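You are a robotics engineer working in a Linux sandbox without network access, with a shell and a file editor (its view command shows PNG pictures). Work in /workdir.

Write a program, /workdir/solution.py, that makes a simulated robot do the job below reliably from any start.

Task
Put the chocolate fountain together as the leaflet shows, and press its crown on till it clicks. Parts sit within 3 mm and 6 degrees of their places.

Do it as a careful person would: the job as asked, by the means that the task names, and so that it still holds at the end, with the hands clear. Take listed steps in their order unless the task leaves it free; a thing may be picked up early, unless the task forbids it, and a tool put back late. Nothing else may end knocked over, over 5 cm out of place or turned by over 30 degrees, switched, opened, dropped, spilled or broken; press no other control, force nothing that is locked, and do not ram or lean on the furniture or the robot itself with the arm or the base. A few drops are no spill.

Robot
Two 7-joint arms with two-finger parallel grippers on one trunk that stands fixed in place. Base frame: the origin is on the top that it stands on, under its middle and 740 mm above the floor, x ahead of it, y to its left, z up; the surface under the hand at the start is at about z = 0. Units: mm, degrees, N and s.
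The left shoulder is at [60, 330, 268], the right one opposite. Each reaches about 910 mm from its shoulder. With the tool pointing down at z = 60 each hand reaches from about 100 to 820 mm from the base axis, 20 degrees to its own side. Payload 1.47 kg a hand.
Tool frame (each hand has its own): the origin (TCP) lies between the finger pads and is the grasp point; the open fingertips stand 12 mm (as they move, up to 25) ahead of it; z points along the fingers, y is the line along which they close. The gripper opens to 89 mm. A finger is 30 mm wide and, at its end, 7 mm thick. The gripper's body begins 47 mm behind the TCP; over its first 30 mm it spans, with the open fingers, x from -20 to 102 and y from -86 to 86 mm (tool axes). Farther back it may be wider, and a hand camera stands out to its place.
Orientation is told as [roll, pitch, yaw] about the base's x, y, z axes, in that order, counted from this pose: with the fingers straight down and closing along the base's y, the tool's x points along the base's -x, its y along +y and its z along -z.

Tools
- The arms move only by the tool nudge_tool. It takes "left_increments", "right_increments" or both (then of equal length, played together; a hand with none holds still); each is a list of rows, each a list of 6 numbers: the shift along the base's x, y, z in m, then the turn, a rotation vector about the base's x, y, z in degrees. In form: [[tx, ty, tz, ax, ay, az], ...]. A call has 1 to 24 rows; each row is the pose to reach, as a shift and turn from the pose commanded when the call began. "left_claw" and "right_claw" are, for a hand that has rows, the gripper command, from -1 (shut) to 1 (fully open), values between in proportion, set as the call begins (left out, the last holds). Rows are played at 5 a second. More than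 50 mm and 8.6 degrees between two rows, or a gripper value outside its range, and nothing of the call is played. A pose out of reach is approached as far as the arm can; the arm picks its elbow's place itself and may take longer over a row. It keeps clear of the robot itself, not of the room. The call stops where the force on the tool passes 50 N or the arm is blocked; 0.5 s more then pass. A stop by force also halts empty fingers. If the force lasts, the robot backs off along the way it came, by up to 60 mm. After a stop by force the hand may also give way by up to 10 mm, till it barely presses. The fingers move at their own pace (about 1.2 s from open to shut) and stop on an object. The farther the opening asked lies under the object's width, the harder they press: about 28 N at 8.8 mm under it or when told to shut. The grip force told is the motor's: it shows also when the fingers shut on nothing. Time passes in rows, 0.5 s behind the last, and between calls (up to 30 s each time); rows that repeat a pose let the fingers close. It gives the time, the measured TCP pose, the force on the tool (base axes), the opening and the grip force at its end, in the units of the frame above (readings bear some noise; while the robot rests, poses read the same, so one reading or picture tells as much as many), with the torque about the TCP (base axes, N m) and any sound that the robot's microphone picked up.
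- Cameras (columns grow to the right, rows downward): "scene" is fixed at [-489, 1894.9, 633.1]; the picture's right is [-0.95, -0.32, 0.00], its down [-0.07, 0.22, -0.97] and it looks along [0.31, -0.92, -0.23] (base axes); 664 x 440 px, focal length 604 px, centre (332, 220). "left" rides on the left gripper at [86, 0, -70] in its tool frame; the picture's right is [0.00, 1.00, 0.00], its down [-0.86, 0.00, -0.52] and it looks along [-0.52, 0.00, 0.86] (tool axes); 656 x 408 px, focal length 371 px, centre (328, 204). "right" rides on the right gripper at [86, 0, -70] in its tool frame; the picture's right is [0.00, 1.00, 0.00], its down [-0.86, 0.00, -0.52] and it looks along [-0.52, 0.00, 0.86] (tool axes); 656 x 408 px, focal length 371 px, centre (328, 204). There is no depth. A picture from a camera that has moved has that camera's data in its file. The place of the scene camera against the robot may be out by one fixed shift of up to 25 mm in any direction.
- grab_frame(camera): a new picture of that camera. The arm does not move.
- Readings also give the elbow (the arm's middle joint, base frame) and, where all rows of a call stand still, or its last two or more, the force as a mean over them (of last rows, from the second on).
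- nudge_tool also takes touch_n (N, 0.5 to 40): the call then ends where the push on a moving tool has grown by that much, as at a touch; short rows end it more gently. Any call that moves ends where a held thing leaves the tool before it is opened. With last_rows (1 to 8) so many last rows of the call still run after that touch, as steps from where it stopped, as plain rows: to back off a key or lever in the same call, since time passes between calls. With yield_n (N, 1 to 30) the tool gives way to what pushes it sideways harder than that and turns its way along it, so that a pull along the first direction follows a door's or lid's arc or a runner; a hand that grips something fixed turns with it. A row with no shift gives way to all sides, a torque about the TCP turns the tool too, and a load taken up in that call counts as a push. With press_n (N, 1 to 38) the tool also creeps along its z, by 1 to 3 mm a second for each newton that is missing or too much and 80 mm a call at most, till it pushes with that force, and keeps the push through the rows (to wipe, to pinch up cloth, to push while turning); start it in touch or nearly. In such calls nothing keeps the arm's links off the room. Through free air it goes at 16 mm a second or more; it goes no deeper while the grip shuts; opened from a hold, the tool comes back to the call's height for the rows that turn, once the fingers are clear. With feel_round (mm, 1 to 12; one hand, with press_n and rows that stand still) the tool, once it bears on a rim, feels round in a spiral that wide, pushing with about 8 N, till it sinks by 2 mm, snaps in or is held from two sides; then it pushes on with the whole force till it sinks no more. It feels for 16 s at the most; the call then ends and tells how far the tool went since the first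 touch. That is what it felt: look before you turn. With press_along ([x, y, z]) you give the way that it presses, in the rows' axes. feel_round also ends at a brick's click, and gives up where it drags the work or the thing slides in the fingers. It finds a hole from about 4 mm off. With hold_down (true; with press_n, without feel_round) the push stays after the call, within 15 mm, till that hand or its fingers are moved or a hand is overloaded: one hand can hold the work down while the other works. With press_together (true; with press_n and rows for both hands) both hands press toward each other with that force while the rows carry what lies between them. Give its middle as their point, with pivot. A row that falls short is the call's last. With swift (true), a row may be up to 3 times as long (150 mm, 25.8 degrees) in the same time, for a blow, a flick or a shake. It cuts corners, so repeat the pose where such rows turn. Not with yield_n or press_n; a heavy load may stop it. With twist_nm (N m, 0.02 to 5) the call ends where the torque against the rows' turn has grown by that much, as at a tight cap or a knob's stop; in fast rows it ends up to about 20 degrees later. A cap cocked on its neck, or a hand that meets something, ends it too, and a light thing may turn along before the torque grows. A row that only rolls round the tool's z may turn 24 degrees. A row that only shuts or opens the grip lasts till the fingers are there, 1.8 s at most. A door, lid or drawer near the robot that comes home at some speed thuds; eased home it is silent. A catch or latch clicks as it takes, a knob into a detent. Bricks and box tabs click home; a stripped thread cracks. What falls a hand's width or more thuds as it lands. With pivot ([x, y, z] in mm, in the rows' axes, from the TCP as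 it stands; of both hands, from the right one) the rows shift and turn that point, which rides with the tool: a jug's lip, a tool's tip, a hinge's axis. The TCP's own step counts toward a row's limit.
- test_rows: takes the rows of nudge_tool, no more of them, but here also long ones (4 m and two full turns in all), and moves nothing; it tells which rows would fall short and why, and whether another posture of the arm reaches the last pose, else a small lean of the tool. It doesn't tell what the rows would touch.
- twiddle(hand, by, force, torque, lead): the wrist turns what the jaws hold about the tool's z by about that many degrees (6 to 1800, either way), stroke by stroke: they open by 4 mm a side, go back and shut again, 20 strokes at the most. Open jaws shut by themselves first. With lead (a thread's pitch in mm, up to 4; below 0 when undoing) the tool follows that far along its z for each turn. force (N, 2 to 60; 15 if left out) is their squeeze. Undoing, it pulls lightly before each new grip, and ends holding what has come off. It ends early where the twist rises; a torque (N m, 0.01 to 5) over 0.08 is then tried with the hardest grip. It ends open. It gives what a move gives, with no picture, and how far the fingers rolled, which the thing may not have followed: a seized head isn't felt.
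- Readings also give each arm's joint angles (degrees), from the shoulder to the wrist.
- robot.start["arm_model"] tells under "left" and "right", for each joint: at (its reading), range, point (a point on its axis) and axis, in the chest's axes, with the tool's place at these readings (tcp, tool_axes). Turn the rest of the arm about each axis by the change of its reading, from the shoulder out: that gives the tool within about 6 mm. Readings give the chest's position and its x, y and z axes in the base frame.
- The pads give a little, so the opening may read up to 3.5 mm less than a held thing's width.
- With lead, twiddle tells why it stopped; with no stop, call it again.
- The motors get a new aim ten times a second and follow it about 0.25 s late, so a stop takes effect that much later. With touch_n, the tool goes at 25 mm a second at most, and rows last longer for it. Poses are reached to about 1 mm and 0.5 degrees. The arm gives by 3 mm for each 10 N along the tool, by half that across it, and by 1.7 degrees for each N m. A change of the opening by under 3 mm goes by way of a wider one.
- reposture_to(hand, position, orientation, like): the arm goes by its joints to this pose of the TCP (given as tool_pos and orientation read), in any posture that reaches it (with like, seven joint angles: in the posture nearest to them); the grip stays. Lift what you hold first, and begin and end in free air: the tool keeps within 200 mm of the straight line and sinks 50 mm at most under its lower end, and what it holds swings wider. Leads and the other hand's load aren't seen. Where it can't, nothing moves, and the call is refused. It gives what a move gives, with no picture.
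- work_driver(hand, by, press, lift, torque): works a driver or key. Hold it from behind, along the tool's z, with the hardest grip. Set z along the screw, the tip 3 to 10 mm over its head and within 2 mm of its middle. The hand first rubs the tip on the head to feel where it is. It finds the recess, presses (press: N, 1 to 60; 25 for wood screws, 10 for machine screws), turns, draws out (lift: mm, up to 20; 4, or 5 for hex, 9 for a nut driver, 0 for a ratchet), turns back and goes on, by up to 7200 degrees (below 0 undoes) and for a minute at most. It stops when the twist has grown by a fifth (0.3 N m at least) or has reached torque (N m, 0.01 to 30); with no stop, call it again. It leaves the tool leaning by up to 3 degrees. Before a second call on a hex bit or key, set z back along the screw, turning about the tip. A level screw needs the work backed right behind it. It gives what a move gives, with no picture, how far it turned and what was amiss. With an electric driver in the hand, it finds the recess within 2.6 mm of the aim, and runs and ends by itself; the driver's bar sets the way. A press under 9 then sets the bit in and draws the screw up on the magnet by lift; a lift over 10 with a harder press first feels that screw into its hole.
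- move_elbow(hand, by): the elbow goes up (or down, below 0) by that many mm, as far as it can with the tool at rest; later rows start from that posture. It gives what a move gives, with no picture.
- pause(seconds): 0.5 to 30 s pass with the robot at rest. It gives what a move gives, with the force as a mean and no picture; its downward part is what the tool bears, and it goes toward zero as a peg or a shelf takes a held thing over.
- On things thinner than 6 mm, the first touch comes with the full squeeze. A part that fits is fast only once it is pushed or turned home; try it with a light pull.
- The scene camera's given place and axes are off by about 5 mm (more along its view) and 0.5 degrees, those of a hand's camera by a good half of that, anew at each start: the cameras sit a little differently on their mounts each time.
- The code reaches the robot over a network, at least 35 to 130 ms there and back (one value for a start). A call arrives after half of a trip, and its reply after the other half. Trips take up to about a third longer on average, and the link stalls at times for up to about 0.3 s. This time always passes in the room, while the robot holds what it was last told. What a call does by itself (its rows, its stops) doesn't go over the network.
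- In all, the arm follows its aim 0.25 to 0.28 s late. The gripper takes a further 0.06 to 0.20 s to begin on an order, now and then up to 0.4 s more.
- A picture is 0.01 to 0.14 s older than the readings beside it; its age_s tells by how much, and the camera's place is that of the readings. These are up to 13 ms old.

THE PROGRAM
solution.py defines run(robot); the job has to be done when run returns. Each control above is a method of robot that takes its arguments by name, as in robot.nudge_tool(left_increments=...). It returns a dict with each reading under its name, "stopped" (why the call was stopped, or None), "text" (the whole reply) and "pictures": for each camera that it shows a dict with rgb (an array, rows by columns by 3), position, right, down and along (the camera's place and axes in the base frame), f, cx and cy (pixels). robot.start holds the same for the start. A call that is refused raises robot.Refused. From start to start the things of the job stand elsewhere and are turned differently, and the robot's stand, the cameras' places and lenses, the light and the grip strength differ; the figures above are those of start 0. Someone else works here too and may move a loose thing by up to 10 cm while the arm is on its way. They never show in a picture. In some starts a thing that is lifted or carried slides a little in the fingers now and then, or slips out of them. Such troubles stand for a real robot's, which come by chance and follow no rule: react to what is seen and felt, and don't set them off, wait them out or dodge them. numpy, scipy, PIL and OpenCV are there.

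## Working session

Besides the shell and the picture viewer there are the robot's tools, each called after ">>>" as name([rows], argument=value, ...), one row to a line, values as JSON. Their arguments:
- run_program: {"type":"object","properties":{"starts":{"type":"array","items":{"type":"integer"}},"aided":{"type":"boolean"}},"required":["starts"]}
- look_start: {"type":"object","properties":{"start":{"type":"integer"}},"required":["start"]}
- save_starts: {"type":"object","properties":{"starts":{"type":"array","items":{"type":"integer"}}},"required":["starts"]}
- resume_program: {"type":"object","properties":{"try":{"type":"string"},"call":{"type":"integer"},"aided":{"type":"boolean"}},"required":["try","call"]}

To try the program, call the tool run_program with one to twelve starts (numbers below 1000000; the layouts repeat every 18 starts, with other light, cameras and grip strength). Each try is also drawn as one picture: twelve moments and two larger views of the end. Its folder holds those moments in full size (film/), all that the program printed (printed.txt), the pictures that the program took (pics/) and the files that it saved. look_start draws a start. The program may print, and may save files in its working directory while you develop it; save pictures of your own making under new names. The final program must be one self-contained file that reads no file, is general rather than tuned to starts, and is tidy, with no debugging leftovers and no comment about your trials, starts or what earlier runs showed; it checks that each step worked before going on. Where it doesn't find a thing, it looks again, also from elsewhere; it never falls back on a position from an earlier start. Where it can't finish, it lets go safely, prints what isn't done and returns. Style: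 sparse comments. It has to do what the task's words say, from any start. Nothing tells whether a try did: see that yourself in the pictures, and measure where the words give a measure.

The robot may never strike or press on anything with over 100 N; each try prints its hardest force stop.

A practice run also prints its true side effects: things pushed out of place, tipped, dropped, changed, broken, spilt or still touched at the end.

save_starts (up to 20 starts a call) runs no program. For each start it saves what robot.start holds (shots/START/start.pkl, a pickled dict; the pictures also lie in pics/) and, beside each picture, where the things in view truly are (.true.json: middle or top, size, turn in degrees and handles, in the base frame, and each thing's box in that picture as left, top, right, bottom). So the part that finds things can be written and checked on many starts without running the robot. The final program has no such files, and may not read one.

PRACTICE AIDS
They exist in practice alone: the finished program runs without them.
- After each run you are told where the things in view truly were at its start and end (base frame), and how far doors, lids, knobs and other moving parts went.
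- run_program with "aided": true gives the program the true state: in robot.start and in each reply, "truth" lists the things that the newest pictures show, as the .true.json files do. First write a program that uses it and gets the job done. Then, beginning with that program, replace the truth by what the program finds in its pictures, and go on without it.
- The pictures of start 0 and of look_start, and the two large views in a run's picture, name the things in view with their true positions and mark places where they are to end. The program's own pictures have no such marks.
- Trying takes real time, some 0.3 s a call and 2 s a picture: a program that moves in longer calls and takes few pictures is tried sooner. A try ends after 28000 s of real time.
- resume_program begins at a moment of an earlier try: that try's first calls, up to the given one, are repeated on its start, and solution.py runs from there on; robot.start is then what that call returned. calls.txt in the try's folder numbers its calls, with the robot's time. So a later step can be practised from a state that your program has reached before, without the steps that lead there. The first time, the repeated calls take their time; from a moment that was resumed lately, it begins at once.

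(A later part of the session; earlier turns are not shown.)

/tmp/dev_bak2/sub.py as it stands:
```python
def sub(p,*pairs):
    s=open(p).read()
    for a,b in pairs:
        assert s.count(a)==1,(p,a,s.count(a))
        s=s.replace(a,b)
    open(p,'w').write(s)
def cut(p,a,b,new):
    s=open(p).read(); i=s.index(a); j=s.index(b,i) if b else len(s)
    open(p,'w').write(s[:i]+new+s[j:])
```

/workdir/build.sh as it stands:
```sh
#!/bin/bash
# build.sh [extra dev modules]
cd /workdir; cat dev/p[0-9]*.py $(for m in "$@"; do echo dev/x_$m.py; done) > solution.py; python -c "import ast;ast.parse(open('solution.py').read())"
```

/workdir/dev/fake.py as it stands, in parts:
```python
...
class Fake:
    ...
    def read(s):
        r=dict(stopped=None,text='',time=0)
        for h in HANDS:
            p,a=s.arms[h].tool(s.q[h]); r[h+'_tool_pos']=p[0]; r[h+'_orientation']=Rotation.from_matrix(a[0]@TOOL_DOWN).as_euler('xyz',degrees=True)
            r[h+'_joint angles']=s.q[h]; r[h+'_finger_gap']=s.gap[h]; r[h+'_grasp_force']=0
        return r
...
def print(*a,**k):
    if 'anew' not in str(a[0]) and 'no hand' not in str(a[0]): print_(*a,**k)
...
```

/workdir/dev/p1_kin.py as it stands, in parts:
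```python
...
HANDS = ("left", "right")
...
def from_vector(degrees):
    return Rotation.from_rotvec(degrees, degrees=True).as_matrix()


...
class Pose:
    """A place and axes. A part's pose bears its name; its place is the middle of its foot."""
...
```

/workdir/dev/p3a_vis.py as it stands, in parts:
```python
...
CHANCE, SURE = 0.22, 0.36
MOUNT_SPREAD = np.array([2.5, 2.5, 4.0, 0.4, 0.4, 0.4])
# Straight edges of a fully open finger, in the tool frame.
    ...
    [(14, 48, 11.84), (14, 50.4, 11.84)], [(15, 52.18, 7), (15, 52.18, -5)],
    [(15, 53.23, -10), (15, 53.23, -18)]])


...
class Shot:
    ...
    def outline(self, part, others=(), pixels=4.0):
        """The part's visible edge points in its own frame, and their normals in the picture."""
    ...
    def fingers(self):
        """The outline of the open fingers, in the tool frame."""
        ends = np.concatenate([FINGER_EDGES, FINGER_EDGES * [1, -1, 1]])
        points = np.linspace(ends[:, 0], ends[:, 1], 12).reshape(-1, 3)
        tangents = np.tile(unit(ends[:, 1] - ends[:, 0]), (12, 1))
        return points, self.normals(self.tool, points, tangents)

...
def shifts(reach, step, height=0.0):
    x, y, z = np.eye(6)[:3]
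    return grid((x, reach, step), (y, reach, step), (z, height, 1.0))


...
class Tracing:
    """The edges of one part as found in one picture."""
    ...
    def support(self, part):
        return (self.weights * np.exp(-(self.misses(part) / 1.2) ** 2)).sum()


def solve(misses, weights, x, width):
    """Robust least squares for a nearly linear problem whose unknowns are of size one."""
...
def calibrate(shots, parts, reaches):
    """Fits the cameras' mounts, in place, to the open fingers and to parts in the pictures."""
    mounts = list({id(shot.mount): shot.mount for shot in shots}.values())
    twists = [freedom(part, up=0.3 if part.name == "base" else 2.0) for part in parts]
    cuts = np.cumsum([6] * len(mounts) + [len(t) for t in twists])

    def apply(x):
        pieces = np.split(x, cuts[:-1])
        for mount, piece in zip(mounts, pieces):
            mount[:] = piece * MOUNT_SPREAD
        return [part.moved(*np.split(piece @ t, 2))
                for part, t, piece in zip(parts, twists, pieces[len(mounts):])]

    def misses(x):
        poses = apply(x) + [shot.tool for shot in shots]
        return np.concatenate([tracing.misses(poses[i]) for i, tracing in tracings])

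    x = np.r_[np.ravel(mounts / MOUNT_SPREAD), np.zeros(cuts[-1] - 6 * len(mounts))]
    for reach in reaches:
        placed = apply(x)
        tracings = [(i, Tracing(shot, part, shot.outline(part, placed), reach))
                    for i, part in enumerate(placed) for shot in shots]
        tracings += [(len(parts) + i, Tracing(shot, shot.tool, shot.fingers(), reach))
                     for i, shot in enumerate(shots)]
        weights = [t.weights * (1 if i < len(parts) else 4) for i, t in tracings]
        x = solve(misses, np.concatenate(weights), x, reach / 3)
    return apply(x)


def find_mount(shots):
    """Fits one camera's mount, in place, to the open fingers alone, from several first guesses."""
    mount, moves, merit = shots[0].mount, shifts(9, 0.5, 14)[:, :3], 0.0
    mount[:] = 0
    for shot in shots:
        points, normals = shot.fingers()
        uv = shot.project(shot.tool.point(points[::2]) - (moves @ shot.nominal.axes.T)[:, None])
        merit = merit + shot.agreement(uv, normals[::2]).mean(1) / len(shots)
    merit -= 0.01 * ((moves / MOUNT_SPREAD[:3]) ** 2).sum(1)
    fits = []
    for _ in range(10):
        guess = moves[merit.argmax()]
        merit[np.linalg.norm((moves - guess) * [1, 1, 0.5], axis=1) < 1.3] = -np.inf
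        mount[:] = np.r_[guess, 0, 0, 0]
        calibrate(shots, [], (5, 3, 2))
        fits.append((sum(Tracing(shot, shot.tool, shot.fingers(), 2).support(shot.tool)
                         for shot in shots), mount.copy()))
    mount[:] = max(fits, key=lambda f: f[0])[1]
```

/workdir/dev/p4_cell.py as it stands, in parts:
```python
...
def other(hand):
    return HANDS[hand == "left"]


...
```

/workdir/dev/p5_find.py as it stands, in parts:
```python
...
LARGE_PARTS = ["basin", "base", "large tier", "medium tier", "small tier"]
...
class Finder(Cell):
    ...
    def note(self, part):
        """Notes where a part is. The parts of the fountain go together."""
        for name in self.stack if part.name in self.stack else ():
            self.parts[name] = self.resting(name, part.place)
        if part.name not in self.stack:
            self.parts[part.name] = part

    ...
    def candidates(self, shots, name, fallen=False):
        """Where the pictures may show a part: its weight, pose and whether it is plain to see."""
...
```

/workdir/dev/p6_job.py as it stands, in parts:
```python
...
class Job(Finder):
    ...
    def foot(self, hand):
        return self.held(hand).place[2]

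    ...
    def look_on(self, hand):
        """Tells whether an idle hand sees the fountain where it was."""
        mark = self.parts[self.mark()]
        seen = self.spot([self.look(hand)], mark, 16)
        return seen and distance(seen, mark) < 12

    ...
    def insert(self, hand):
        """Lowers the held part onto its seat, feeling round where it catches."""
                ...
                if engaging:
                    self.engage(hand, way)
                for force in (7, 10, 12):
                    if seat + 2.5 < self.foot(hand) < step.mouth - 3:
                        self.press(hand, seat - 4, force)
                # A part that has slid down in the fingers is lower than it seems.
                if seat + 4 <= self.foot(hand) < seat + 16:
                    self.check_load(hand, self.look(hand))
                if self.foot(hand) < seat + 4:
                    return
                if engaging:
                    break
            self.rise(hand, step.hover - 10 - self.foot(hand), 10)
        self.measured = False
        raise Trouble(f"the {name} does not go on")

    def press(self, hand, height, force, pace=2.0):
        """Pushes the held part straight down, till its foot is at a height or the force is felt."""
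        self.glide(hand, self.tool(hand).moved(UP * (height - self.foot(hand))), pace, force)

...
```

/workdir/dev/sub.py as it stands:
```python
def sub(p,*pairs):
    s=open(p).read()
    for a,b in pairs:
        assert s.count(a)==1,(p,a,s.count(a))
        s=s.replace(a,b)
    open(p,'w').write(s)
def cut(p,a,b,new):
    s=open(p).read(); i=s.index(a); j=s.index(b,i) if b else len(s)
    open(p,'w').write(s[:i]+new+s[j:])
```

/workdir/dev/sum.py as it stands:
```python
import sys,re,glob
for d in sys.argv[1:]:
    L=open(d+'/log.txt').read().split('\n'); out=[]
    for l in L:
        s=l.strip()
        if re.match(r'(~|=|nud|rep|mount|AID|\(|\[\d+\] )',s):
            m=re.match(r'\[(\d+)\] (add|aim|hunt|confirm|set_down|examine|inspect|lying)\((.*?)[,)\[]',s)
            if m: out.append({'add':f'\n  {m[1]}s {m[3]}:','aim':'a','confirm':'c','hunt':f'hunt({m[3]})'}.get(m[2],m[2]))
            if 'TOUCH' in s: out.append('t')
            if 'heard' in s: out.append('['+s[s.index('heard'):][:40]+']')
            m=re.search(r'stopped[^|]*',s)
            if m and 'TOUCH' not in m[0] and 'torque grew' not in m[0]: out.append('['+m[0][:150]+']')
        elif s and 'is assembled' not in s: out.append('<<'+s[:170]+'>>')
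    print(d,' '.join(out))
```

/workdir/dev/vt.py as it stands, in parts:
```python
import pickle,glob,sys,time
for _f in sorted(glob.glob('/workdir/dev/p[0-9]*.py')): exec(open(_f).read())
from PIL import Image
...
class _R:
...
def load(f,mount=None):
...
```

View /workdir/pics/v.png

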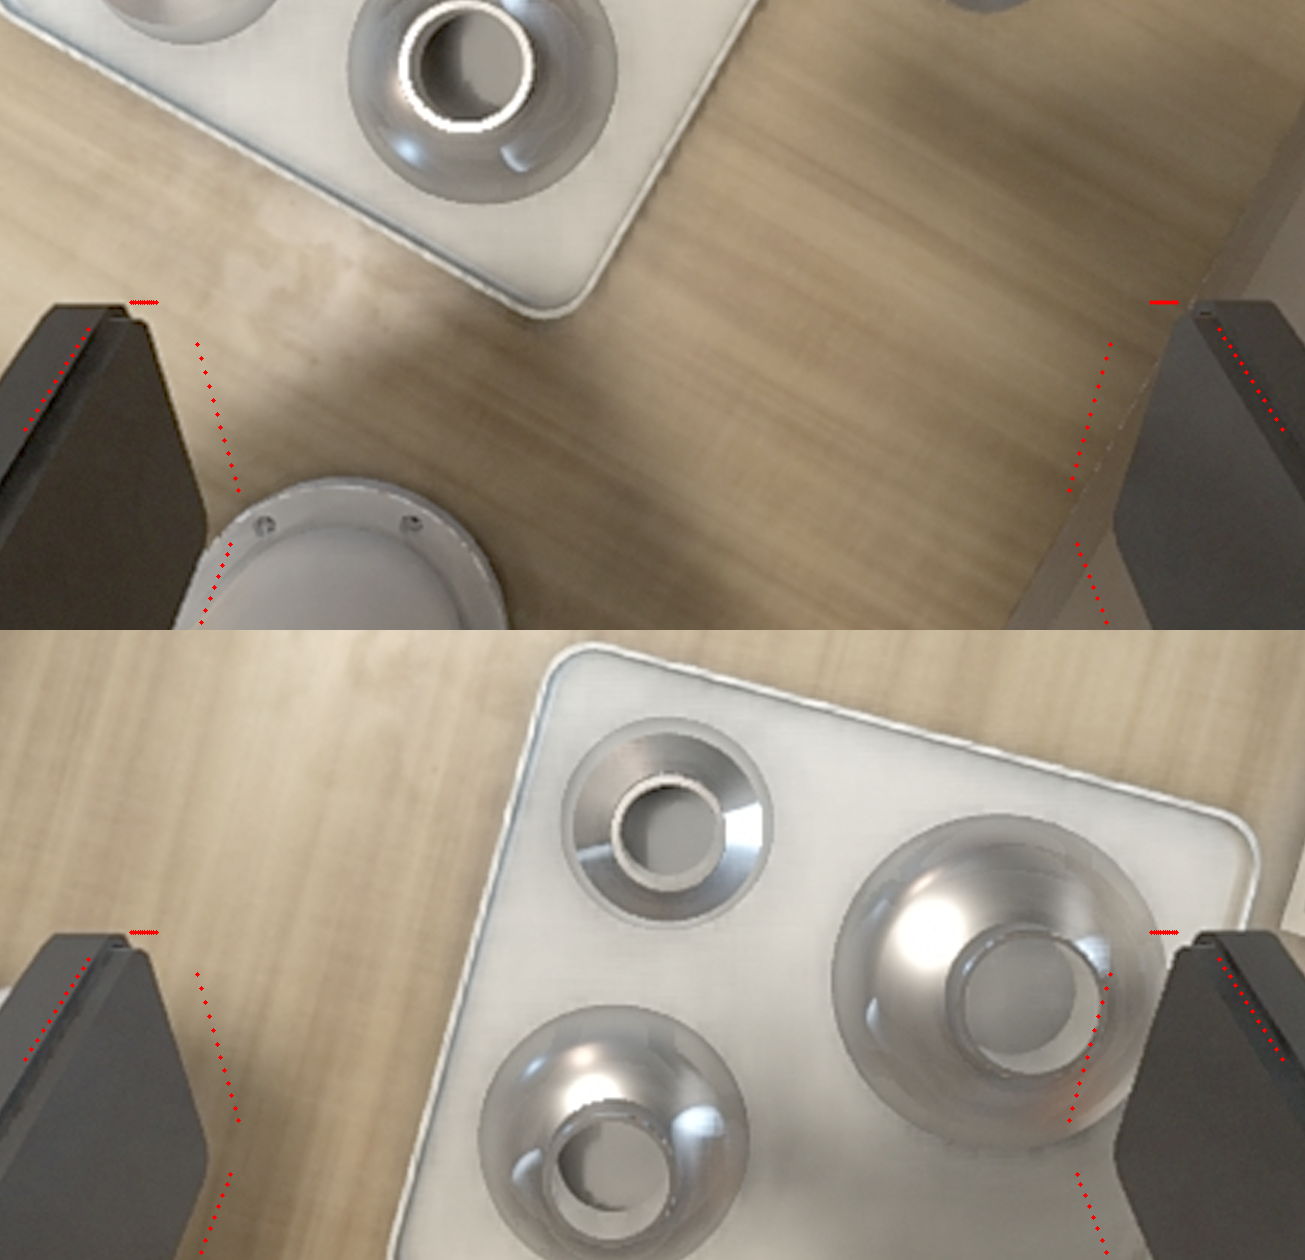

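```bash
cd /workdir; cat > dev/m2.py <<'E'
exec(open('/workdir/dev/vt.py').read())
import os
def true_mount(run,hand):
    fs=sorted(glob.glob(f'/workdir/runs/{run}/[0-9]*.pkl')); 
    ds=[(f,pickle.load(open(f,'rb'))) for f in fs]
    ds=[(f,d) for f,d in ds if d['cam']==hand]
    est=ds[-1][1]['mount'].copy(); m=est.copy()
    use=[];last=None
    for f,d in ds:
        p=np.array(d['read'][hand+'_tool_pos'])
        if last is not None and np.linalg.norm(p-last)<5: continue
        last=p; use.append(f)
    shots=[load(f,m) for f in use[:22]]
    items=[]
    for s in shots:
        for n,p in s.truth.items():
            if n in('auger',) or n in s.d['held'] or s.raw[n]['tilt']>0 or not any(n in k and 'tray' not in k for k in s.d['fresh']): continue
            ft=s.raw[n].get('foot_top_z')
            if ft: p=Pose((*p.place[:2],(ft[0]+p.place[2])/2 if abs(ft[0]-p.place[2])<1.1 else p.place[2]),None,n)
            if n=='base': p=Pose((*p.place[:2],0),None,n)
            items.append((s,p))
    x=m/MOUNT_SPREAD/3
    for reach in (9,6,4,3,2,1.5):
        m[:]=x*MOUNT_SPREAD*3
        T=[(p,Tracing(s,p,s.outline(p,list(s.truth.values())),reach)) for s,p in items]
        def misses(x):
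            m[:]=x*MOUNT_SPREAD*3
            return np.concatenate([t.misses(p) for p,t in T])
        x=solve(misses,np.concatenate([t.weights for p,t in T]),x,reach/3)
    m[:]=x*MOUNT_SPREAD*3
    share=sum(t.support(p) for p,t in T)/sum(len(t.points) for p,t in T)
    return m.copy(),est,share
if __name__=='__main__':
    out={}
    for r in sys.argv[2:]:
        r=r.split('/')[-1]
        for h in HANDS:
            m,e,sh=true_mount(r,h); out[r,h]=m
            print(r.ljust(13),h[0],m,'est-true',e-m,f'{sh:.2f}',flush=True)
    pickle.dump(out,open(sys.argv[1],'wb'))
E
(OMP_NUM_THREADS=1 python dev/m2.py /tmp/tm1.pkl runs/024* > /tmp/a.txt 2>&1 & OMP_NUM_THREADS=1 python dev/m2.py /tmp/tm2.pkl runs/023* runs/020* runs/021* > /tmp/b.txt 2>&1; wait; cat /tmp/a.txt /tmp/b.txt)
```

```text
024_start122  l [-3.42 -4.04  0.15  0.04  0.17  0.16] est-true [ 0.52 -0.05 -0.15  0.02 -0.15  0.05] 0.66
024_start122  r [ 3.57 -0.26 -1.58 -0.04  0.   -0.04] est-true [-0.43 -0.24 -0.02 -0.13  0.15  0.07] 0.60
024_start123  l [-0.61  2.39  0.63  0.2   0.35  0.01] est-true [ 0.1  -0.37 -0.19 -0.12 -0.    0.04] 0.59
024_start123  r [-0.95 -2.98  4.   -0.15  0.14 -0.2 ] est-true [-0.26 -0.09 -0.14 -0.    0.07 -0.05] 0.63
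024_start124  l [ 1.45  2.96  3.45 -0.15 -0.16 -0.15] est-true [-0.5  -0.4   0.08 -0.21  0.12 -0.03] 0.67
024_start124  r [ 0.07 -3.06  3.44 -0.26  0.29  0.06] est-true [-0.12  0.36 -0.53  0.11  0.06 -0.02] 0.68
024_start125  l [-2.34 -3.13  0.68  0.01 -0.31  0.15] est-true [-0.28  0.56  0.02  0.14  0.08  0.08] 0.62
024_start125  r [ 1.33 -0.84  0.76  0.3  -0.23 -0.07] est-true [-0.09  0.04 -0.49 -0.01  0.03  0.05] 0.70
024_start126  l [ 2.6  -0.36  4.2  -0.28  0.01 -0.08] est-true [-0.85 -0.22 -0.1  -0.12  0.35 -0.01] 0.64
024_start126  r [ 4.86 -0.6  -0.04 -0.15 -0.05 -0.04] est-true [-0.76 -0.1  -0.03 -0.09  0.32 -0.02] 0.61
024_start127  l [-0.64  0.7   1.85  0.    0.05  0.34] est-true [-0.22 -0.69 -0.27 -0.17  0.08  0.04] 0.65
024_start127  r [-1.74  1.4  11.09 -0.02  0.37  0.1 ] est-true [ 1.41 -1.28 -0.06 -1.09 -0.49  0.09] 0.68
024_start128  l [-3.88 -0.33 -5.24 -0.02 -0.06 -0.11] est-true [ 0.41  0.07  0.1  -0.01 -0.2  -0.02] 0.64
024_start128  r [ 1.33 -0.74 -3.83  0.05  0.17 -0.1 ] est-true [-0.35  0.06 -0.29 -0.    0.12 -0.02] 0.67
024_start129  l [ 1.6  -1.4  -2.28 -0.14  0.01  0.12] est-true [-0.21  0.44 -0.18  0.07  0.13 -0.06] 0.66
024_start129  r [ 1.55  1.78 -2.74 -0.18 -0.02 -0.1 ] est-true [-0.35  0.41 -0.54  0.05  0.04 -0.01] 0.69
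024_start130  l [ 0.19  2.32  3.56 -0.18 -0.03 -0.34] est-true [-0.08 -1.32 -0.26 -0.3  -0.04  0.16] 0.58
024_start130  r [ 0.93 -1.64 -0.74 -0.14  0.15 -0.19] est-true [-0.45  0.11 -0.14  0.05  0.18  0.  ] 0.65
024_start131  l [ 0.6  -0.88  4.28  0.02  0.   -0.19] est-true [ 0.3  -0.33 -0.32 -0.19  0.01  0.03] 0.61
024_start131  r [-0.56 -0.5   2.99 -0.15  0.09  0.13] est-true [ 0.03  0.11 -0.53  0.02 -0.05 -0.04] 0.64
023_start111  l [ 2.34 -1.22  6.77  0.14 -0.04  0.02] est-true [ 0.25 -0.11  0.13 -0.15 -0.01  0.02] 0.61
023_start111  r [ 4.14 -0.09 -0.06  0.12  0.18 -0.13] est-true [-0.6   0.2  -0.4   0.07  0.19 -0.02] 0.67
023_start115  l [-3.75  2.72 -0.21 -0.06 -0.01 -0.12] est-true [ 1.17 -0.83  0.05 -0.37 -0.33  0.  ] 0.61
023_start115  r [-1.14  2.    2.56 -0.28 -0.14  0.24] est-true [-0.06 -0.54 -0.27 -0.62 -0.22 -0.05] 0.63
023_start118  l [ 0.53 -0.82  6.47 -0.24 -0.06  0.05] est-true [-0.31 -0.3   0.22 -0.2   0.18 -0.04] 0.57
023_start118  r [-0.86  3.05  0.32  0.05  0.3   0.07] est-true [ 0.33 -0.49 -0.21 -0.35 -0.03 -0.03] 0.64
023_start12   l [ 2.4   0.85 -5.24  0.29 -0.03 -0.13] est-true [-0.02 -0.5  -0.53 -0.04  0.07 -0.01] 0.59
023_start12   r [-1.86 -2.43 -2.82 -0.2   0.02 -0.21] est-true [ 0.07  0.03 -0.34  0.01 -0.05 -0.01] 0.67
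023_start120  l [-0.88  0.1   1.95 -0.37  0.25  0.19] est-true [-0.02 -0.8  -0.39 -0.29  0.01  0.04] 0.56
023_start120  r [ 2.51  1.45 -3.43  0.12 -0.11  0.02] est-true [-0.54  0.35 -0.34  0.1   0.14 -0.  ] 0.65
023_start121  l [-2.54 -1.07  4.29  0.07  0.12  0.02] est-true [ 0.26 -0.15 -0.13 -0.07 -0.07 -0.04] 0.62
023_start121  r [ 0.95 -2.71  1.04  0.11  0.11 -0.25] est-true [-0.35 -0.23 -0.23 -0.02  0.07 -0.01] 0.59
020_start16   l [-0.48  0.29  1.32 -0.01 -0.08  0.21] est-true [-0.16 -0.26  0.06  0.01  0.01 -0.04] 0.61
020_start16   r [-1.81  1.86 -0.36 -0.35 -0.23 -0.17] est-true [ 0.1   0.12  0.14 -0.05 -0.04  0.03] 0.62
020_start3    l [-1.82  0.12 -0.2  -0.03 -0.02  0.05] est-true [-0.01 -0.04 -0.01 -0.01  0.   -0.04] 0.63
020_start3    r [ 0.33 -1.36 -3.87  0.29 -0.14  0.14] est-true [-0.51  0.12 -0.23  0.06  0.12 -0.04] 0.67
021_start14   l [-0.73  1.78 -3.   -0.16  0.13  0.17] est-true [-0.14 -0.17 -0.11 -0.07  0.09 -0.01] 0.64
021_start14   r [ 0.15  0.67 -2.96  0.14 -0.12  0.15] est-true [-0.06  0.35 -0.51  0.08  0.02 -0.05] 0.66
021_start2    l [ 0.08 -0.03 -4.35  0.1   0.13  0.35] est-true [-0.05  0.02  0.12 -0.01 -0.   -0.05] 0.63
021_start2    r [-0.27 -2.46 -0.83 -0.2   0.04 -0.02] est-true [-0.11  0.18 -0.3   0.07  0.01 -0.02] 0.62
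```

```bash
cd /workdir; (OMP_NUM_THREADS=1 python dev/m2.py /tmp/tm3.pkl runs/018* > /tmp/a.txt 2>&1 & OMP_NUM_THREADS=1 python dev/m2.py /tmp/tm4.pkl runs/019* > /tmp/b.txt 2>&1; wait; cat /tmp/a.txt /tmp/b.txt | awk '{print $1,$2,$NF}' | tr '\n' ';')
cat > dev/m3.py <<'E'
exec(open('/workdir/dev/vt.py').read())
TM={}
for f in sorted(glob.glob('/tmp/tm?.pkl')): TM.update(pickle.load(open(f,'rb')))
pickle.dump(TM,open('/workdir/dev/true_mounts.pkl','wb'))
A=np.array(list(TM.values())); print(len(A),'mean',A.mean(0),'sd',A.std(0),'max',np.abs(A).max(0))
# finger-edge misses under the true mount
rows=[]
for (r,h),m in TM.items():
    for f in sorted(glob.glob(f'/workdir/runs/{r}/00[1-4]_survey.pkl')):
        s=load(f,m.copy())
        if s.hand!=h: continue
        t=Tracing(s,s.tool,s.fingers(),3); ms=t.misses(s.tool).reshape(12,10); w=t.weights.reshape(12,10)
        rows.append(np.r_[np.median(ms,0),w.mean(0),m[2],s.focal])
R=np.array(rows); print('median miss',np.median(R[:,:10],0)); print('mad',1.48*np.median(np.abs(R[:,:10]-np.median(R[:,:10],0)),0)); print('sd',R[:,:10].std(0)); print('w',R[:,10:20].mean(0)); print(R[:,21].min(),R[:,21].max())
E
python dev/m3.py
```

```text
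018_start0 l 0.57;018_start0 r 0.62;018_start1 l 0.63;018_start1 r 0.65;018_start11 l 0.65;018_start11 r 0.64;018_start12 l 0.62;018_start12 r 0.68;018_start14 l 0.65;018_start14 r 0.66;018_start15 l 0.62;018_start15 r 0.65;018_start2 l 0.63;018_start2 r 0.62;018_start3 l 0.62;018_start3 r 0.68;019_start0 l 0.62;019_start0 r 0.68;019_start105 l 0.63;019_start105 r 0.65;019_start111 l 0.61;019_start111 r 0.66;019_start115 l 0.59;019_start115 r 0.62;019_start118 l 0.53;019_start118 r 0.70;019_start12 l 0.59;019_start12 r 0.69;019_start16 l 0.64;019_start16 r 0.63;019_start17 l 0.66;019_start17 r 0.64;72 mean [-0.01 -0.01 -0.23 -0.04  0.01  0.01] sd [1.88 1.77 3.64 0.18 0.16 0.18] max [ 4.86  4.04 11.09  0.37  0.5   0.45]
median miss [-0.26 -0.16  0.12 -0.12 -0.35  0.44  0.28 -0.25  0.33  0.48]
mad [0.61 0.6  0.62 0.63 1.38 0.71 0.62 0.52 0.59 1.3 ]
sd [0.71 0.79 0.79 0.91 1.17 0.75 0.73 0.84 0.8  1.17]
w [0.98 0.95 0.98 0.96 0.95 0.98 0.96 0.98 0.96 0.97]
370.8 370.8
```

```bash
cd /workdir; cat > dev/m4.py <<'E'
import sys,glob
src=''.join(open(f).read() for f in sorted(glob.glob('/workdir/dev/p[0-9]*.py')))
V={
 'cur':[],
 'p17':[("[2.5, 2.5, 4.0, 0.4, 0.4, 0.4]","[2.0, 2.0, 4.0, 0.17, 0.17, 0.17]")],
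 'p17e':[("[2.5, 2.5, 4.0, 0.4, 0.4, 0.4]","[2.0, 2.0, 4.0, 0.17, 0.17, 0.17]"),(""",
    [(15, 53.23, -10), (15, 53.23, -18)]])""","])")],
 'p17w1':[("[2.5, 2.5, 4.0, 0.4, 0.4, 0.4]","[2.0, 2.0, 4.0, 0.17, 0.17, 0.17]"),("(1 if i < len(parts) else 4)","(1 if i < len(parts) else 1)")],
 'p17ew1':[("[2.5, 2.5, 4.0, 0.4, 0.4, 0.4]","[2.0, 2.0, 4.0, 0.17, 0.17, 0.17]"),("(1 if i < len(parts) else 4)","(1 if i < len(parts) else 1)"),(""",
    [(15, 53.23, -10), (15, 53.23, -18)]])""","])")],
 'p10ew1':[("[2.5, 2.5, 4.0, 0.4, 0.4, 0.4]","[2.0, 2.0, 4.0, 0.1, 0.1, 0.17]"),("(1 if i < len(parts) else 4)","(1 if i < len(parts) else 1)"),(""",
    [(15, 53.23, -10), (15, 53.23, -18)]])""","])")],
}
vt=open('/workdir/dev/vt.py').read().replace("for _f in sorted(glob.glob('/workdir/dev/p[0-9]*.py')): exec(open(_f).read())","")
for v in sys.argv[1:]:
    s=src
    for a,b in V[v]:
        assert a in s,a; s=s.replace(a,b)
    exec(s); exec(vt)
    TM=pickle.load(open('/workdir/dev/true_mounts.pkl','rb')); E=[];names=[]
    for r in sorted({r for r,h in TM}):
        M={h:np.zeros(6) for h in HANDS}; shots=[]
        for f in sorted(glob.glob(f'/workdir/runs/{r}/00[1-4]_survey.pkl')):
            shots.append(load(f,M[pickle.load(open(f,'rb'))['cam']]))
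        j=Job(_R())
        for m in M.values(): find_mount([x for x in shots if x.mount is m])
        first={h:M[h].copy() for h in HANDS}
        for name in LARGE_PARTS:
            for _,part,plain in j.candidates(shots,name)[:1]:
                if plain: j.note(part)
        calibrate(shots,list(j.parts.values()),(4,3,2,1.5))
        for h in HANDS:
            row=[]
            for m in (first[h],M[h]):
                for d in (120,230,440):
                    p=np.array([0,0,d]); e=m[:3]+from_vector(m[3:])@p-TM[r,h][:3]-from_vector(TM[r,h][3:])@p
                    row.append(np.hypot(*e[:2]))
            E.append(row); names.append(r+h[0])
    E=np.array(E); print(v.ljust(8),'rms',np.sqrt((E**2).mean(0)),'max',E.max(0),[names[i] for i in np.argsort(-E[:,4])[:3]],flush=True)
E
(OMP_NUM_THREADS=1 timeout 560 python dev/m4.py cur p17 p17e > /tmp/a.txt 2>&1 & OMP_NUM_THREADS=1 timeout 560 python dev/m4.py p17w1 p17ew1 p10ew1 > /tmp/b.txt 2>&1; wait; cat /tmp/a.txt /tmp/b.txt)
```

```text
cur      rms [0.35 1.25 3.39 0.32 0.62 1.52] max [1.19 3.75 8.9  1.06 3.13 7.45] ['024_start127r', '023_start115r', '019_start115r']
p17w1    rms [0.3  0.47 1.23 0.3  0.26 0.54] max [0.84 1.   2.93 0.82 0.76 1.48] ['024_start130l', '023_start120l', '023_start115r']
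```

```bash
cd /workdir; (OMP_NUM_THREADS=1 timeout 570 python dev/m4.py p17ew1 > /tmp/a.txt 2>&1 & OMP_NUM_THREADS=1 timeout 570 python dev/m4.py p10ew1 > /tmp/b.txt 2>&1; wait; cat /tmp/a.txt /tmp/b.txt)
```

```text
p17ew1   rms [0.3  0.47 1.25 0.3  0.26 0.55] max [0.81 1.09 2.98 0.82 0.79 1.55] ['024_start130l', '018_start0l', '023_start120l']
p10ew1   rms [0.3  0.48 1.28 0.3  0.3  0.7 ] max [0.81 1.13 3.04 0.82 0.91 2.15] ['024_start130l', '018_start0l', '023_start120l']
```

```bash
cd /workdir; python - <<'E'
import sys; sys.path.insert(0,'dev')
from sub import *
sub('dev/p3a_vis.py',
("[2.5, 2.5, 4.0, 0.4, 0.4, 0.4]","[2.0, 2.0, 4.0, 0.17, 0.17, 0.17]"),
("""        weights = [t.weights * (1 if i < len(parts) else 4) for i, t in tracings]
        x = solve(misses, np.concatenate(weights), x, reach / 3)
""","""        x = solve(misses, np.concatenate([t.weights for _, t in tracings]), x, reach / 3)
"""),
("shifts(9, 0.5, 14)","shifts(9, 0.5, 16)"))
E
./build.sh log; python dev/sum.py runs/024_start{122,123,124,125,126,128,129,130,131} | cut -c1-220
```

```text
runs/024_start122 hunt(column) c hunt(auger) c hunt(crown) 
  50s basin: inspect [stopped in row 7 (left hand): the held thing left the tool] <<>> Trying again: the basin slipped out of the fingers.>> 
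  88s basin: hunt(basin) c a t t t 
  147s auger: a t 
  185s column: a t 
  226s large tier: a t 
  272s medium tier: a t 
  307s small tier: [stopped in row 8 (left hand): the held thing left the tool] <<>> Trying again: the small tier slipped out of the fingers.>> 
  338s small tier: hunt(small tier) c <<>> Trying again: the small tier has moved.>> 
  375s small tier: a t 
  418s crown: a t [heard: snap] <<cpu 75>>
runs/024_start123 hunt(column) c hunt(auger) c hunt(crown) 
  55s basin: inspect a t 
  108s auger: a t t 
  152s column: a t 
  199s large tier: a t 
  241s medium tier: a t 
  279s small tier: a t 
  317s crown: a t [heard: snap] <<cpu 54>>
runs/024_start124 hunt(column) c hunt(auger) c hunt(crown) c 
  62s basin: inspect a t t t t t 
  128s auger: a t 
  167s column: a t 
  211s large tier: a t 
  254s medium tier: a t 
  295s small tier: a t 
  332s crown: a t [heard: snap] <<cpu 56>>
runs/024_start125 hunt(column) c hunt(auger) c hunt(crown) 
  48s basin: inspect a t 
  102s auger: a t t 
  147s column: a t 
  188s large tier: a t 
  231s medium tier: a t 
  272s small tier: a t 
  308s crown: a t [heard: snap] <<cpu 52>>
runs/024_start126 hunt(column) c hunt(auger) c hunt(crown) c 
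  68s basin: inspect a t t 
  122s auger: a t t 
  166s column: a t 
  209s large tier: a t 
  255s medium tier: a t 
  298s small tier: a t 
  341s crown: a t t t t [heard: snap] <<cpu 57>>
runs/024_start128 hunt(column) c hunt(auger) c hunt(crown) c 
  63s basin: inspect a t 
  119s auger: a t t 
  165s column: a t 
  209s large tier: a t 
  253s medium tier: a t 
  292s small tier: a t 
  328s crown: a t [heard: snap] <<cpu 55>>
runs/024_start129 hunt(column) c hunt(auger) c hunt(crown) 
  50s basin: inspect a t 
  100s auger: a t t 
  142s column: a t 
  186s large tier: a t 
  228s medium tier: a t 
  267s small tier: a t 
  303s crown: a t [heard: snap] <<cpu 52>>
runs/024_start130 hunt(column) c hunt(auger) c hunt(crown) 
  50s basin: inspect [stopped in row 7 (left hand): the held thing left the tool] <<>> Trying again: the basin slipped out of the fingers.>> 
  87s basin: hunt(basin) c a t t 
  142s auger: a t 
  184s column: [stopped in row 8 (left hand): the held thing left the tool] <<>> Trying again: the column slipped out of the fingers.>> 
  209s column: hunt(column) c a t 
  329s large tier: a t 
  373s medium tier: [stopped in row 8 (right hand): the held thing left the tool] <<>> Trying again: the medium tier slipped out of the fingers.>> 
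  396s medium tier: hunt(medium tier) c a t 
  453s small tier: a t 
  501s crown: a t [heard: snap] <<cpu 155>>
runs/024_start131 hunt(column) c hunt(auger) c hunt(crown) 
  50s basin: inspect [stopped in row 8 (right hand): the held thing left the tool] <<>> Trying again: the basin slipped out of the fingers.>> 
  89s basin: hunt(basin) c a t t t 
  142s auger: a t t 
  186s column: a t 
  226s large tier: a t 
  268s medium tier: a t 
  307s small tier: a t 
  342s crown: a t [heard: snap] <<cpu 62>>
```

```bash
cd /workdir; awk '/small tier slipped/{p=1} /bring/{if(p)exit} p' runs/024_start122/log.txt | cut -c1-180 | grep -v "^ *rep\|back_off"; echo; awk '/large tier slipped/{p++} /bring/{if(p>1)exit} p>1' runs/023_start121/log.txt | cut -c1-180 | grep -v "^ *rep\|back_off"
```

```text
>> Trying again: the small tier slipped out of the fingers.
[333] recover()
  nud l [145.5, -72.5, 129.4] [-0.4, 41.9, -45.3] F [-0.6, -0.7, 0.2] gap 66.6     
[338] add(small tier)
  [338] hunt(small tier)
    [338] park(left,.)
    nud r [213.9, -108.7, 367.0] [0.0, 11.9, 150.0] F [-0.5, 0.1, -0.4] gap 88.8     
    [347] candidates(.,small tier,True)
      = 6.5:small tier[134.2, -66.6, -0.3]t0.1! 0.7:small tier[161.0, 223.5, 4.1]t0.0 true [136.0, -67.0, 19.0]
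    [347] confirm(small tier[134.2, -66.6, -0.3]t0.1,True)
      [350] candidates(.,small tier,True)
        = 8.3:small tier[135.1, -67.3, -0.6]t0.3! 0.5:small tier[-0.1, -253.8, -0.0]t0.1 true [136.0, -67.0, 19.0]
      ~confirm #72 small tier[135.0, -67.3, -0.5]t0.6 share 0.79 n 214 err [-0.8 -0.3 -0.5] tilt 0 yaw 32.0
      ~confirm #72 small tier[135.0, -67.3, -0.5]t0.6 share 0.79 n 214 err [-0.8 -0.3 -0.5] tilt 0 yaw 32.0
      ~confirm #72 small tier[-10.8, -269.5, 17.6]t17.6 share 0.43 n 26 err [-142.2 -199.1   16.7] tilt 0 yaw 32.0
      ~confirm #73 small tier[136.1, -67.5, 1.2]t0.2 share 0.76 n 437 err [ 0.2 -0.5  1.2] tilt 0 yaw 32.0
      ~confirm #73 small tier[136.2, -67.6, 1.2]t0.2 share 0.76 n 436 err [ 0.2 -0.5  1.2] tilt 0 yaw 32.0
      ~confirm #73 small tier[-4.9, -249.7, 12.5]t13.4 share 0.24 n 124 err [-137.1 -180.4   12. ] tilt 0 yaw 32.0
      = small tier[136.2, -67.6, 1.2]t0.2
    (hunt cpu 8.1)
  [354] take(small tier)
    [354] reach_for(small tier)
      [354] park(right,.)
      nud l [143.4, -74.0, 131.5] [-0.1, 42.1, -45.2] F [-0.4, -0.3, 0.3] gap 66.6     
    [366] watch(left,small tier)
      ~watch #74 small tier[135.7, -66.8, 0.1]t0.3 share 0.83 n 341 err [-0.2  0.2  0.1] tilt 0 yaw 32.0
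      ~watch #75 small tier[135.7, -66.8, 0.2]t0.3 share 0.83 n 341 err [-0.2  0.2  0.2] tilt 0 yaw 32.0
    nud l [142.4, -74.5, 92.0] [-0.1, 42.1, -45.2] F [0.0, -0.6, -0.1] gap 66.6     
    [370] watch(left,small tier)
      ~watch #76 small tier[145.4, -52.0, -0.8]t0.4 share 0.12 n 413 err [-60.5  50.   -0.8] tilt 0 yaw 34.0
      [370] candidates(.,small tier)
        = 5.4:small tier[205.5, -101.8, 0.3]t0.5 true [206.0, -102.0, 19.0]
      ~watch #76 small tier[204.9, -101.7, 3.0]t0.1 share 0.92 n 61 err [-1.   0.3  3. ] tilt 0 yaw 34.0
      ~watch #77 small tier[205.0, -101.7, 3.0]t0.1 share 0.91 n 61 err [-1.   0.3  3. ] tilt 0 yaw 34.0
>> Trying again: the small tier has moved.
[372] recover()
[375] add(small tier)
  [375] take(small tier)
    [375] reach_for(small tier)
      [375] park(right,.)
      nud l [196.9, -106.7, 134.3] [-0.2, 42.1, -150.2] F [0.3, -0.4, 1.3] gap 66.6     
    [390] watch(left,small tier)
      ~watch #78 small tier[205.5, -101.6, 0.9]t0.3 share 0.79 n 338 err [-0.5  0.3  0.9] tilt 0 yaw 34.0
      ~watch #79 small tier[205.5, -101.6, 1.2]t0.2 share 0.77 n 339 err [-0.5  0.3  1.2] tilt 0 yaw 34.0
    nud l [197.7, -106.3, 91.3] [0.2, 41.9, -149.8] F [0.1, 1.3, 0.0] gap 66.6     
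    [393] watch(left,small tier)
      ~watch #80 small tier[205.6, -101.6, 0.6]t0.3 share 0.77 n 419 err [-0.4  0.3  0.6] tilt 0 yaw 34.0
      ~watch #81 small tier[205.6, -101.6, 0.7]t0.2 share 0.77 n 419 err [-0.4  0.3  0.7] tilt 0 yaw 34.0
    ~take #81 small tier[205.6, -101.6, 0.7]t0.3 share 0.77 n 757 err [-0.4  0.3  0.7] tilt 0 yaw 34.0
    nud l [197.0, -106.5, 50.7] [0.2, 41.9, -149.8] F [1.0, 0.9, -0.5] gap 66.6     
    ~take #82 small tier[205.6, -101.7, 0.7]t0.2 share 0.86 n 516 err [-0.4  0.3  0.7] tilt 0 yaw 34.0
    nud l [196.9, -106.4, 50.9] [0.2, 41.9, -149.8] F [0.0, -0.4, 0.6] gap 40.7     
    ~load #83 small tier[205.4, -101.4, 0.8]t0.2 share 0.79 n 391 err [-0.5 -0.5  0.8] tilt 0 yaw 34.0
    nud l [196.9, -106.8, 131.7] [-0.2, 42.1, -150.1] F [0.4, 0.1, -1.0] gap 40.7  foot [ 205.4 -101.5   81.6]   

>> Trying again: the large tier slipped out of the fingers.
[264] recover()
  nud r [404.8, -210.8, 134.0] [0.0, 42.0, 120.0] F [1.0, 0.1, -0.7] gap 79.1     
[270] add(large tier)
  [270] hunt(large tier)
    nud r [375.7, -277.7, 310.5] [0.2, 12.2, 60.0] F [0.2, -0.4, 0.1] gap 88.8     
    [274] candidates(.,large tier,True)
      = 6.4:large tier[402.5, -224.5, 4.5]t0.7! true [403.0, -224.0, 23.0]
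    [274] confirm(large tier[402.5, -224.5, 4.5]t0.7,True)
      [277] candidates(.,large tier,True)
        = 7.4:large tier[402.4, -224.6, 5.3]t1.3! 0.5:large tier[238.8, 129.1, 2.0]t0.0 true [403.0, -224.0, 23.0]
      ~confirm #57 large tier[402.4, -224.7, 5.6]t1.6 share 0.71 n 235 err [-1.  -1.   1.6] tilt 0 yaw 94.0
      ~confirm #57 large tier[402.4, -224.6, 5.4]t1.6 share 0.71 n 235 err [-1.  -1.   1.4] tilt 0 yaw 94.0
      ~confirm #57 large tier[245.5, 116.9, 7.7]t3.7 share 0.37 n 35 err [-158.3  341.9    3.7] tilt 0 yaw 94.0
      ~confirm #58 large tier[402.5, -224.9, 3.4]t1.1 share 0.67 n 557 err [-0.5 -0.5 -0.6] tilt 0 yaw 94.0
      ~confirm #58 large tier[402.5, -225.0, 3.4]t1.2 share 0.67 n 554 err [-0.5 -0.6 -0.6] tilt 0 yaw 94.0
      ~confirm #58 large tier[245.5, 116.9, 7.7]t3.7 share 0.37 n 35 err [-158.3  341.9    3.7] tilt 0 yaw 94.0
      = large tier[402.5, -225.0, 3.4]t1.2
    (hunt cpu 9.0)
  [282] take(large tier)
    [282] reach_for(large tier)
      nud r [400.2, -215.9, 133.0] [0.2, 41.8, 105.1] F [0.4, -0.6, -0.3] gap 79.1     
    [290] watch(right,large tier)
      ~watch #59 large tier[402.6, -224.6, 4.5]t0.1 share 0.65 n 362 err [-0.4 -0.5  0.5] tilt 0 yaw 94.0
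      ~watch #60 large tier[402.6, -224.6, 4.5]t0.1 share 0.64 n 362 err [-0.4 -0.5  0.5] tilt 0 yaw 94.0
    nud r [400.8, -216.2, 93.7] [-0.3, 42.1, 104.7] F [0.4, -0.1, 0.5] gap 79.1     
    [293] watch(right,large tier)
      ~watch #61 large tier[429.2, -249.6, 3.8]t0.1 share 0.12 n 413 err [ 82.2 -33.6  -0.2] tilt 0 yaw 93.0
      [293] candidates(.,large tier)
        = 5.7:large tier[346.1, -215.2, 0.3]t0.4 true [347.0, -216.0, 23.0]
      ~watch #61 large tier[346.1, -215.2, 0.6]t0.4 share 0.63 n 197 err [-0.9  0.6 -3.4] tilt 0 yaw 93.0
      ~watch #62 large tier[347.4, -215.6, 7.0]t0.3 share 0.60 n 201 err [0.4 0.3 3. ] tilt 0 yaw 93.0
>> Trying again: the large tier has moved.
[295] recover()
[298] add(large tier)
  [298] take(large tier)
    [298] reach_for(large tier)
      nud r [350.0, -207.5, 136.4] [-0.1, 41.8, 75.0] F [0.7, -0.6, 0.4] gap 79.1     
    [302] watch(right,large tier)
      ~watch #63 large tier[347.5, -215.4, 4.3]t0.1 share 0.72 n 358 err [0.5 0.5 0.3] tilt 0 yaw 93.0
      ~watch #64 large tier[347.5, -215.4, 4.2]t0.2 share 0.72 n 357 err [0.5 0.5 0.2] tilt 0 yaw 93.0
    nud r [348.1, -206.8, 95.6] [0.1, 42.1, 75.0] F [0.4, 0.1, -0.2] gap 79.1     
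    [305] watch(right,large tier)
      ~watch #65 large tier[347.2, -215.5, 4.8]t0.2 share 0.72 n 397 err [0.3 0.5 0.8] tilt 0 yaw 93.0
      ~watch #66 large tier[347.2, -215.5, 4.9]t0.2 share 0.72 n 397 err [0.2 0.4 0.9] tilt 0 yaw 93.0
    ~take #66 large tier[347.3, -215.5, 4.6]t0.1 share 0.70 n 754 err [0.3 0.4 0.6] tilt 0 yaw 93.0
    nud r [350.2, -207.3, 51.8] [0.1, 42.1, 75.0] F [0.7, -0.8, -0.1] gap 79.1     
    ~take #67 large tier[347.3, -215.9, 4.0]t0.7 share 0.71 n 432 err [0.4 0.3 0. ] tilt 0 yaw 93.0
    nud r [350.3, -207.2, 52.1] [0.1, 42.1, 75.0] F [0.6, 0.0, 0.9] gap 52.7     
    ~load #68 large tier[348.0, -216.2, 4.3]t0.8 share 0.66 n 431 err [0.  0.  0.3] tilt 0 yaw 94.0
    nud r [351.0, -207.0, 132.7] [0.1, 42.1, 75.0] F [1.1, -1.2, -1.5] gap 52.7  foot [ 348.7 -216.    84.9]   
```

```bash
cd /workdir; python - <<'E'
import sys; sys.path.insert(0,'dev')
from sub import *
sub('dev/p6_job.py',
("""                if self.foot(hand) < seat + 4:
                    return
                if engaging:
                    break
""","""                home = self.foot(hand) < seat + 4
                if home and (count or self.borne(hand, caught)):
                    return
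                if home or engaging:
                    break
"""),
("""    def press(self, hand, height""","""    def borne(self, hand, touched):
        \"\"\"Tells whether the fountain, which may have been moved, is under the lowered part.\"\"\"
        if self.loads[hand].name == "basin":
            return touched and self.look_on(other(hand))
        return touched or self.clicked

    def press(self, hand, height"""))
E
./build.sh log
```

```text
(no output)
```

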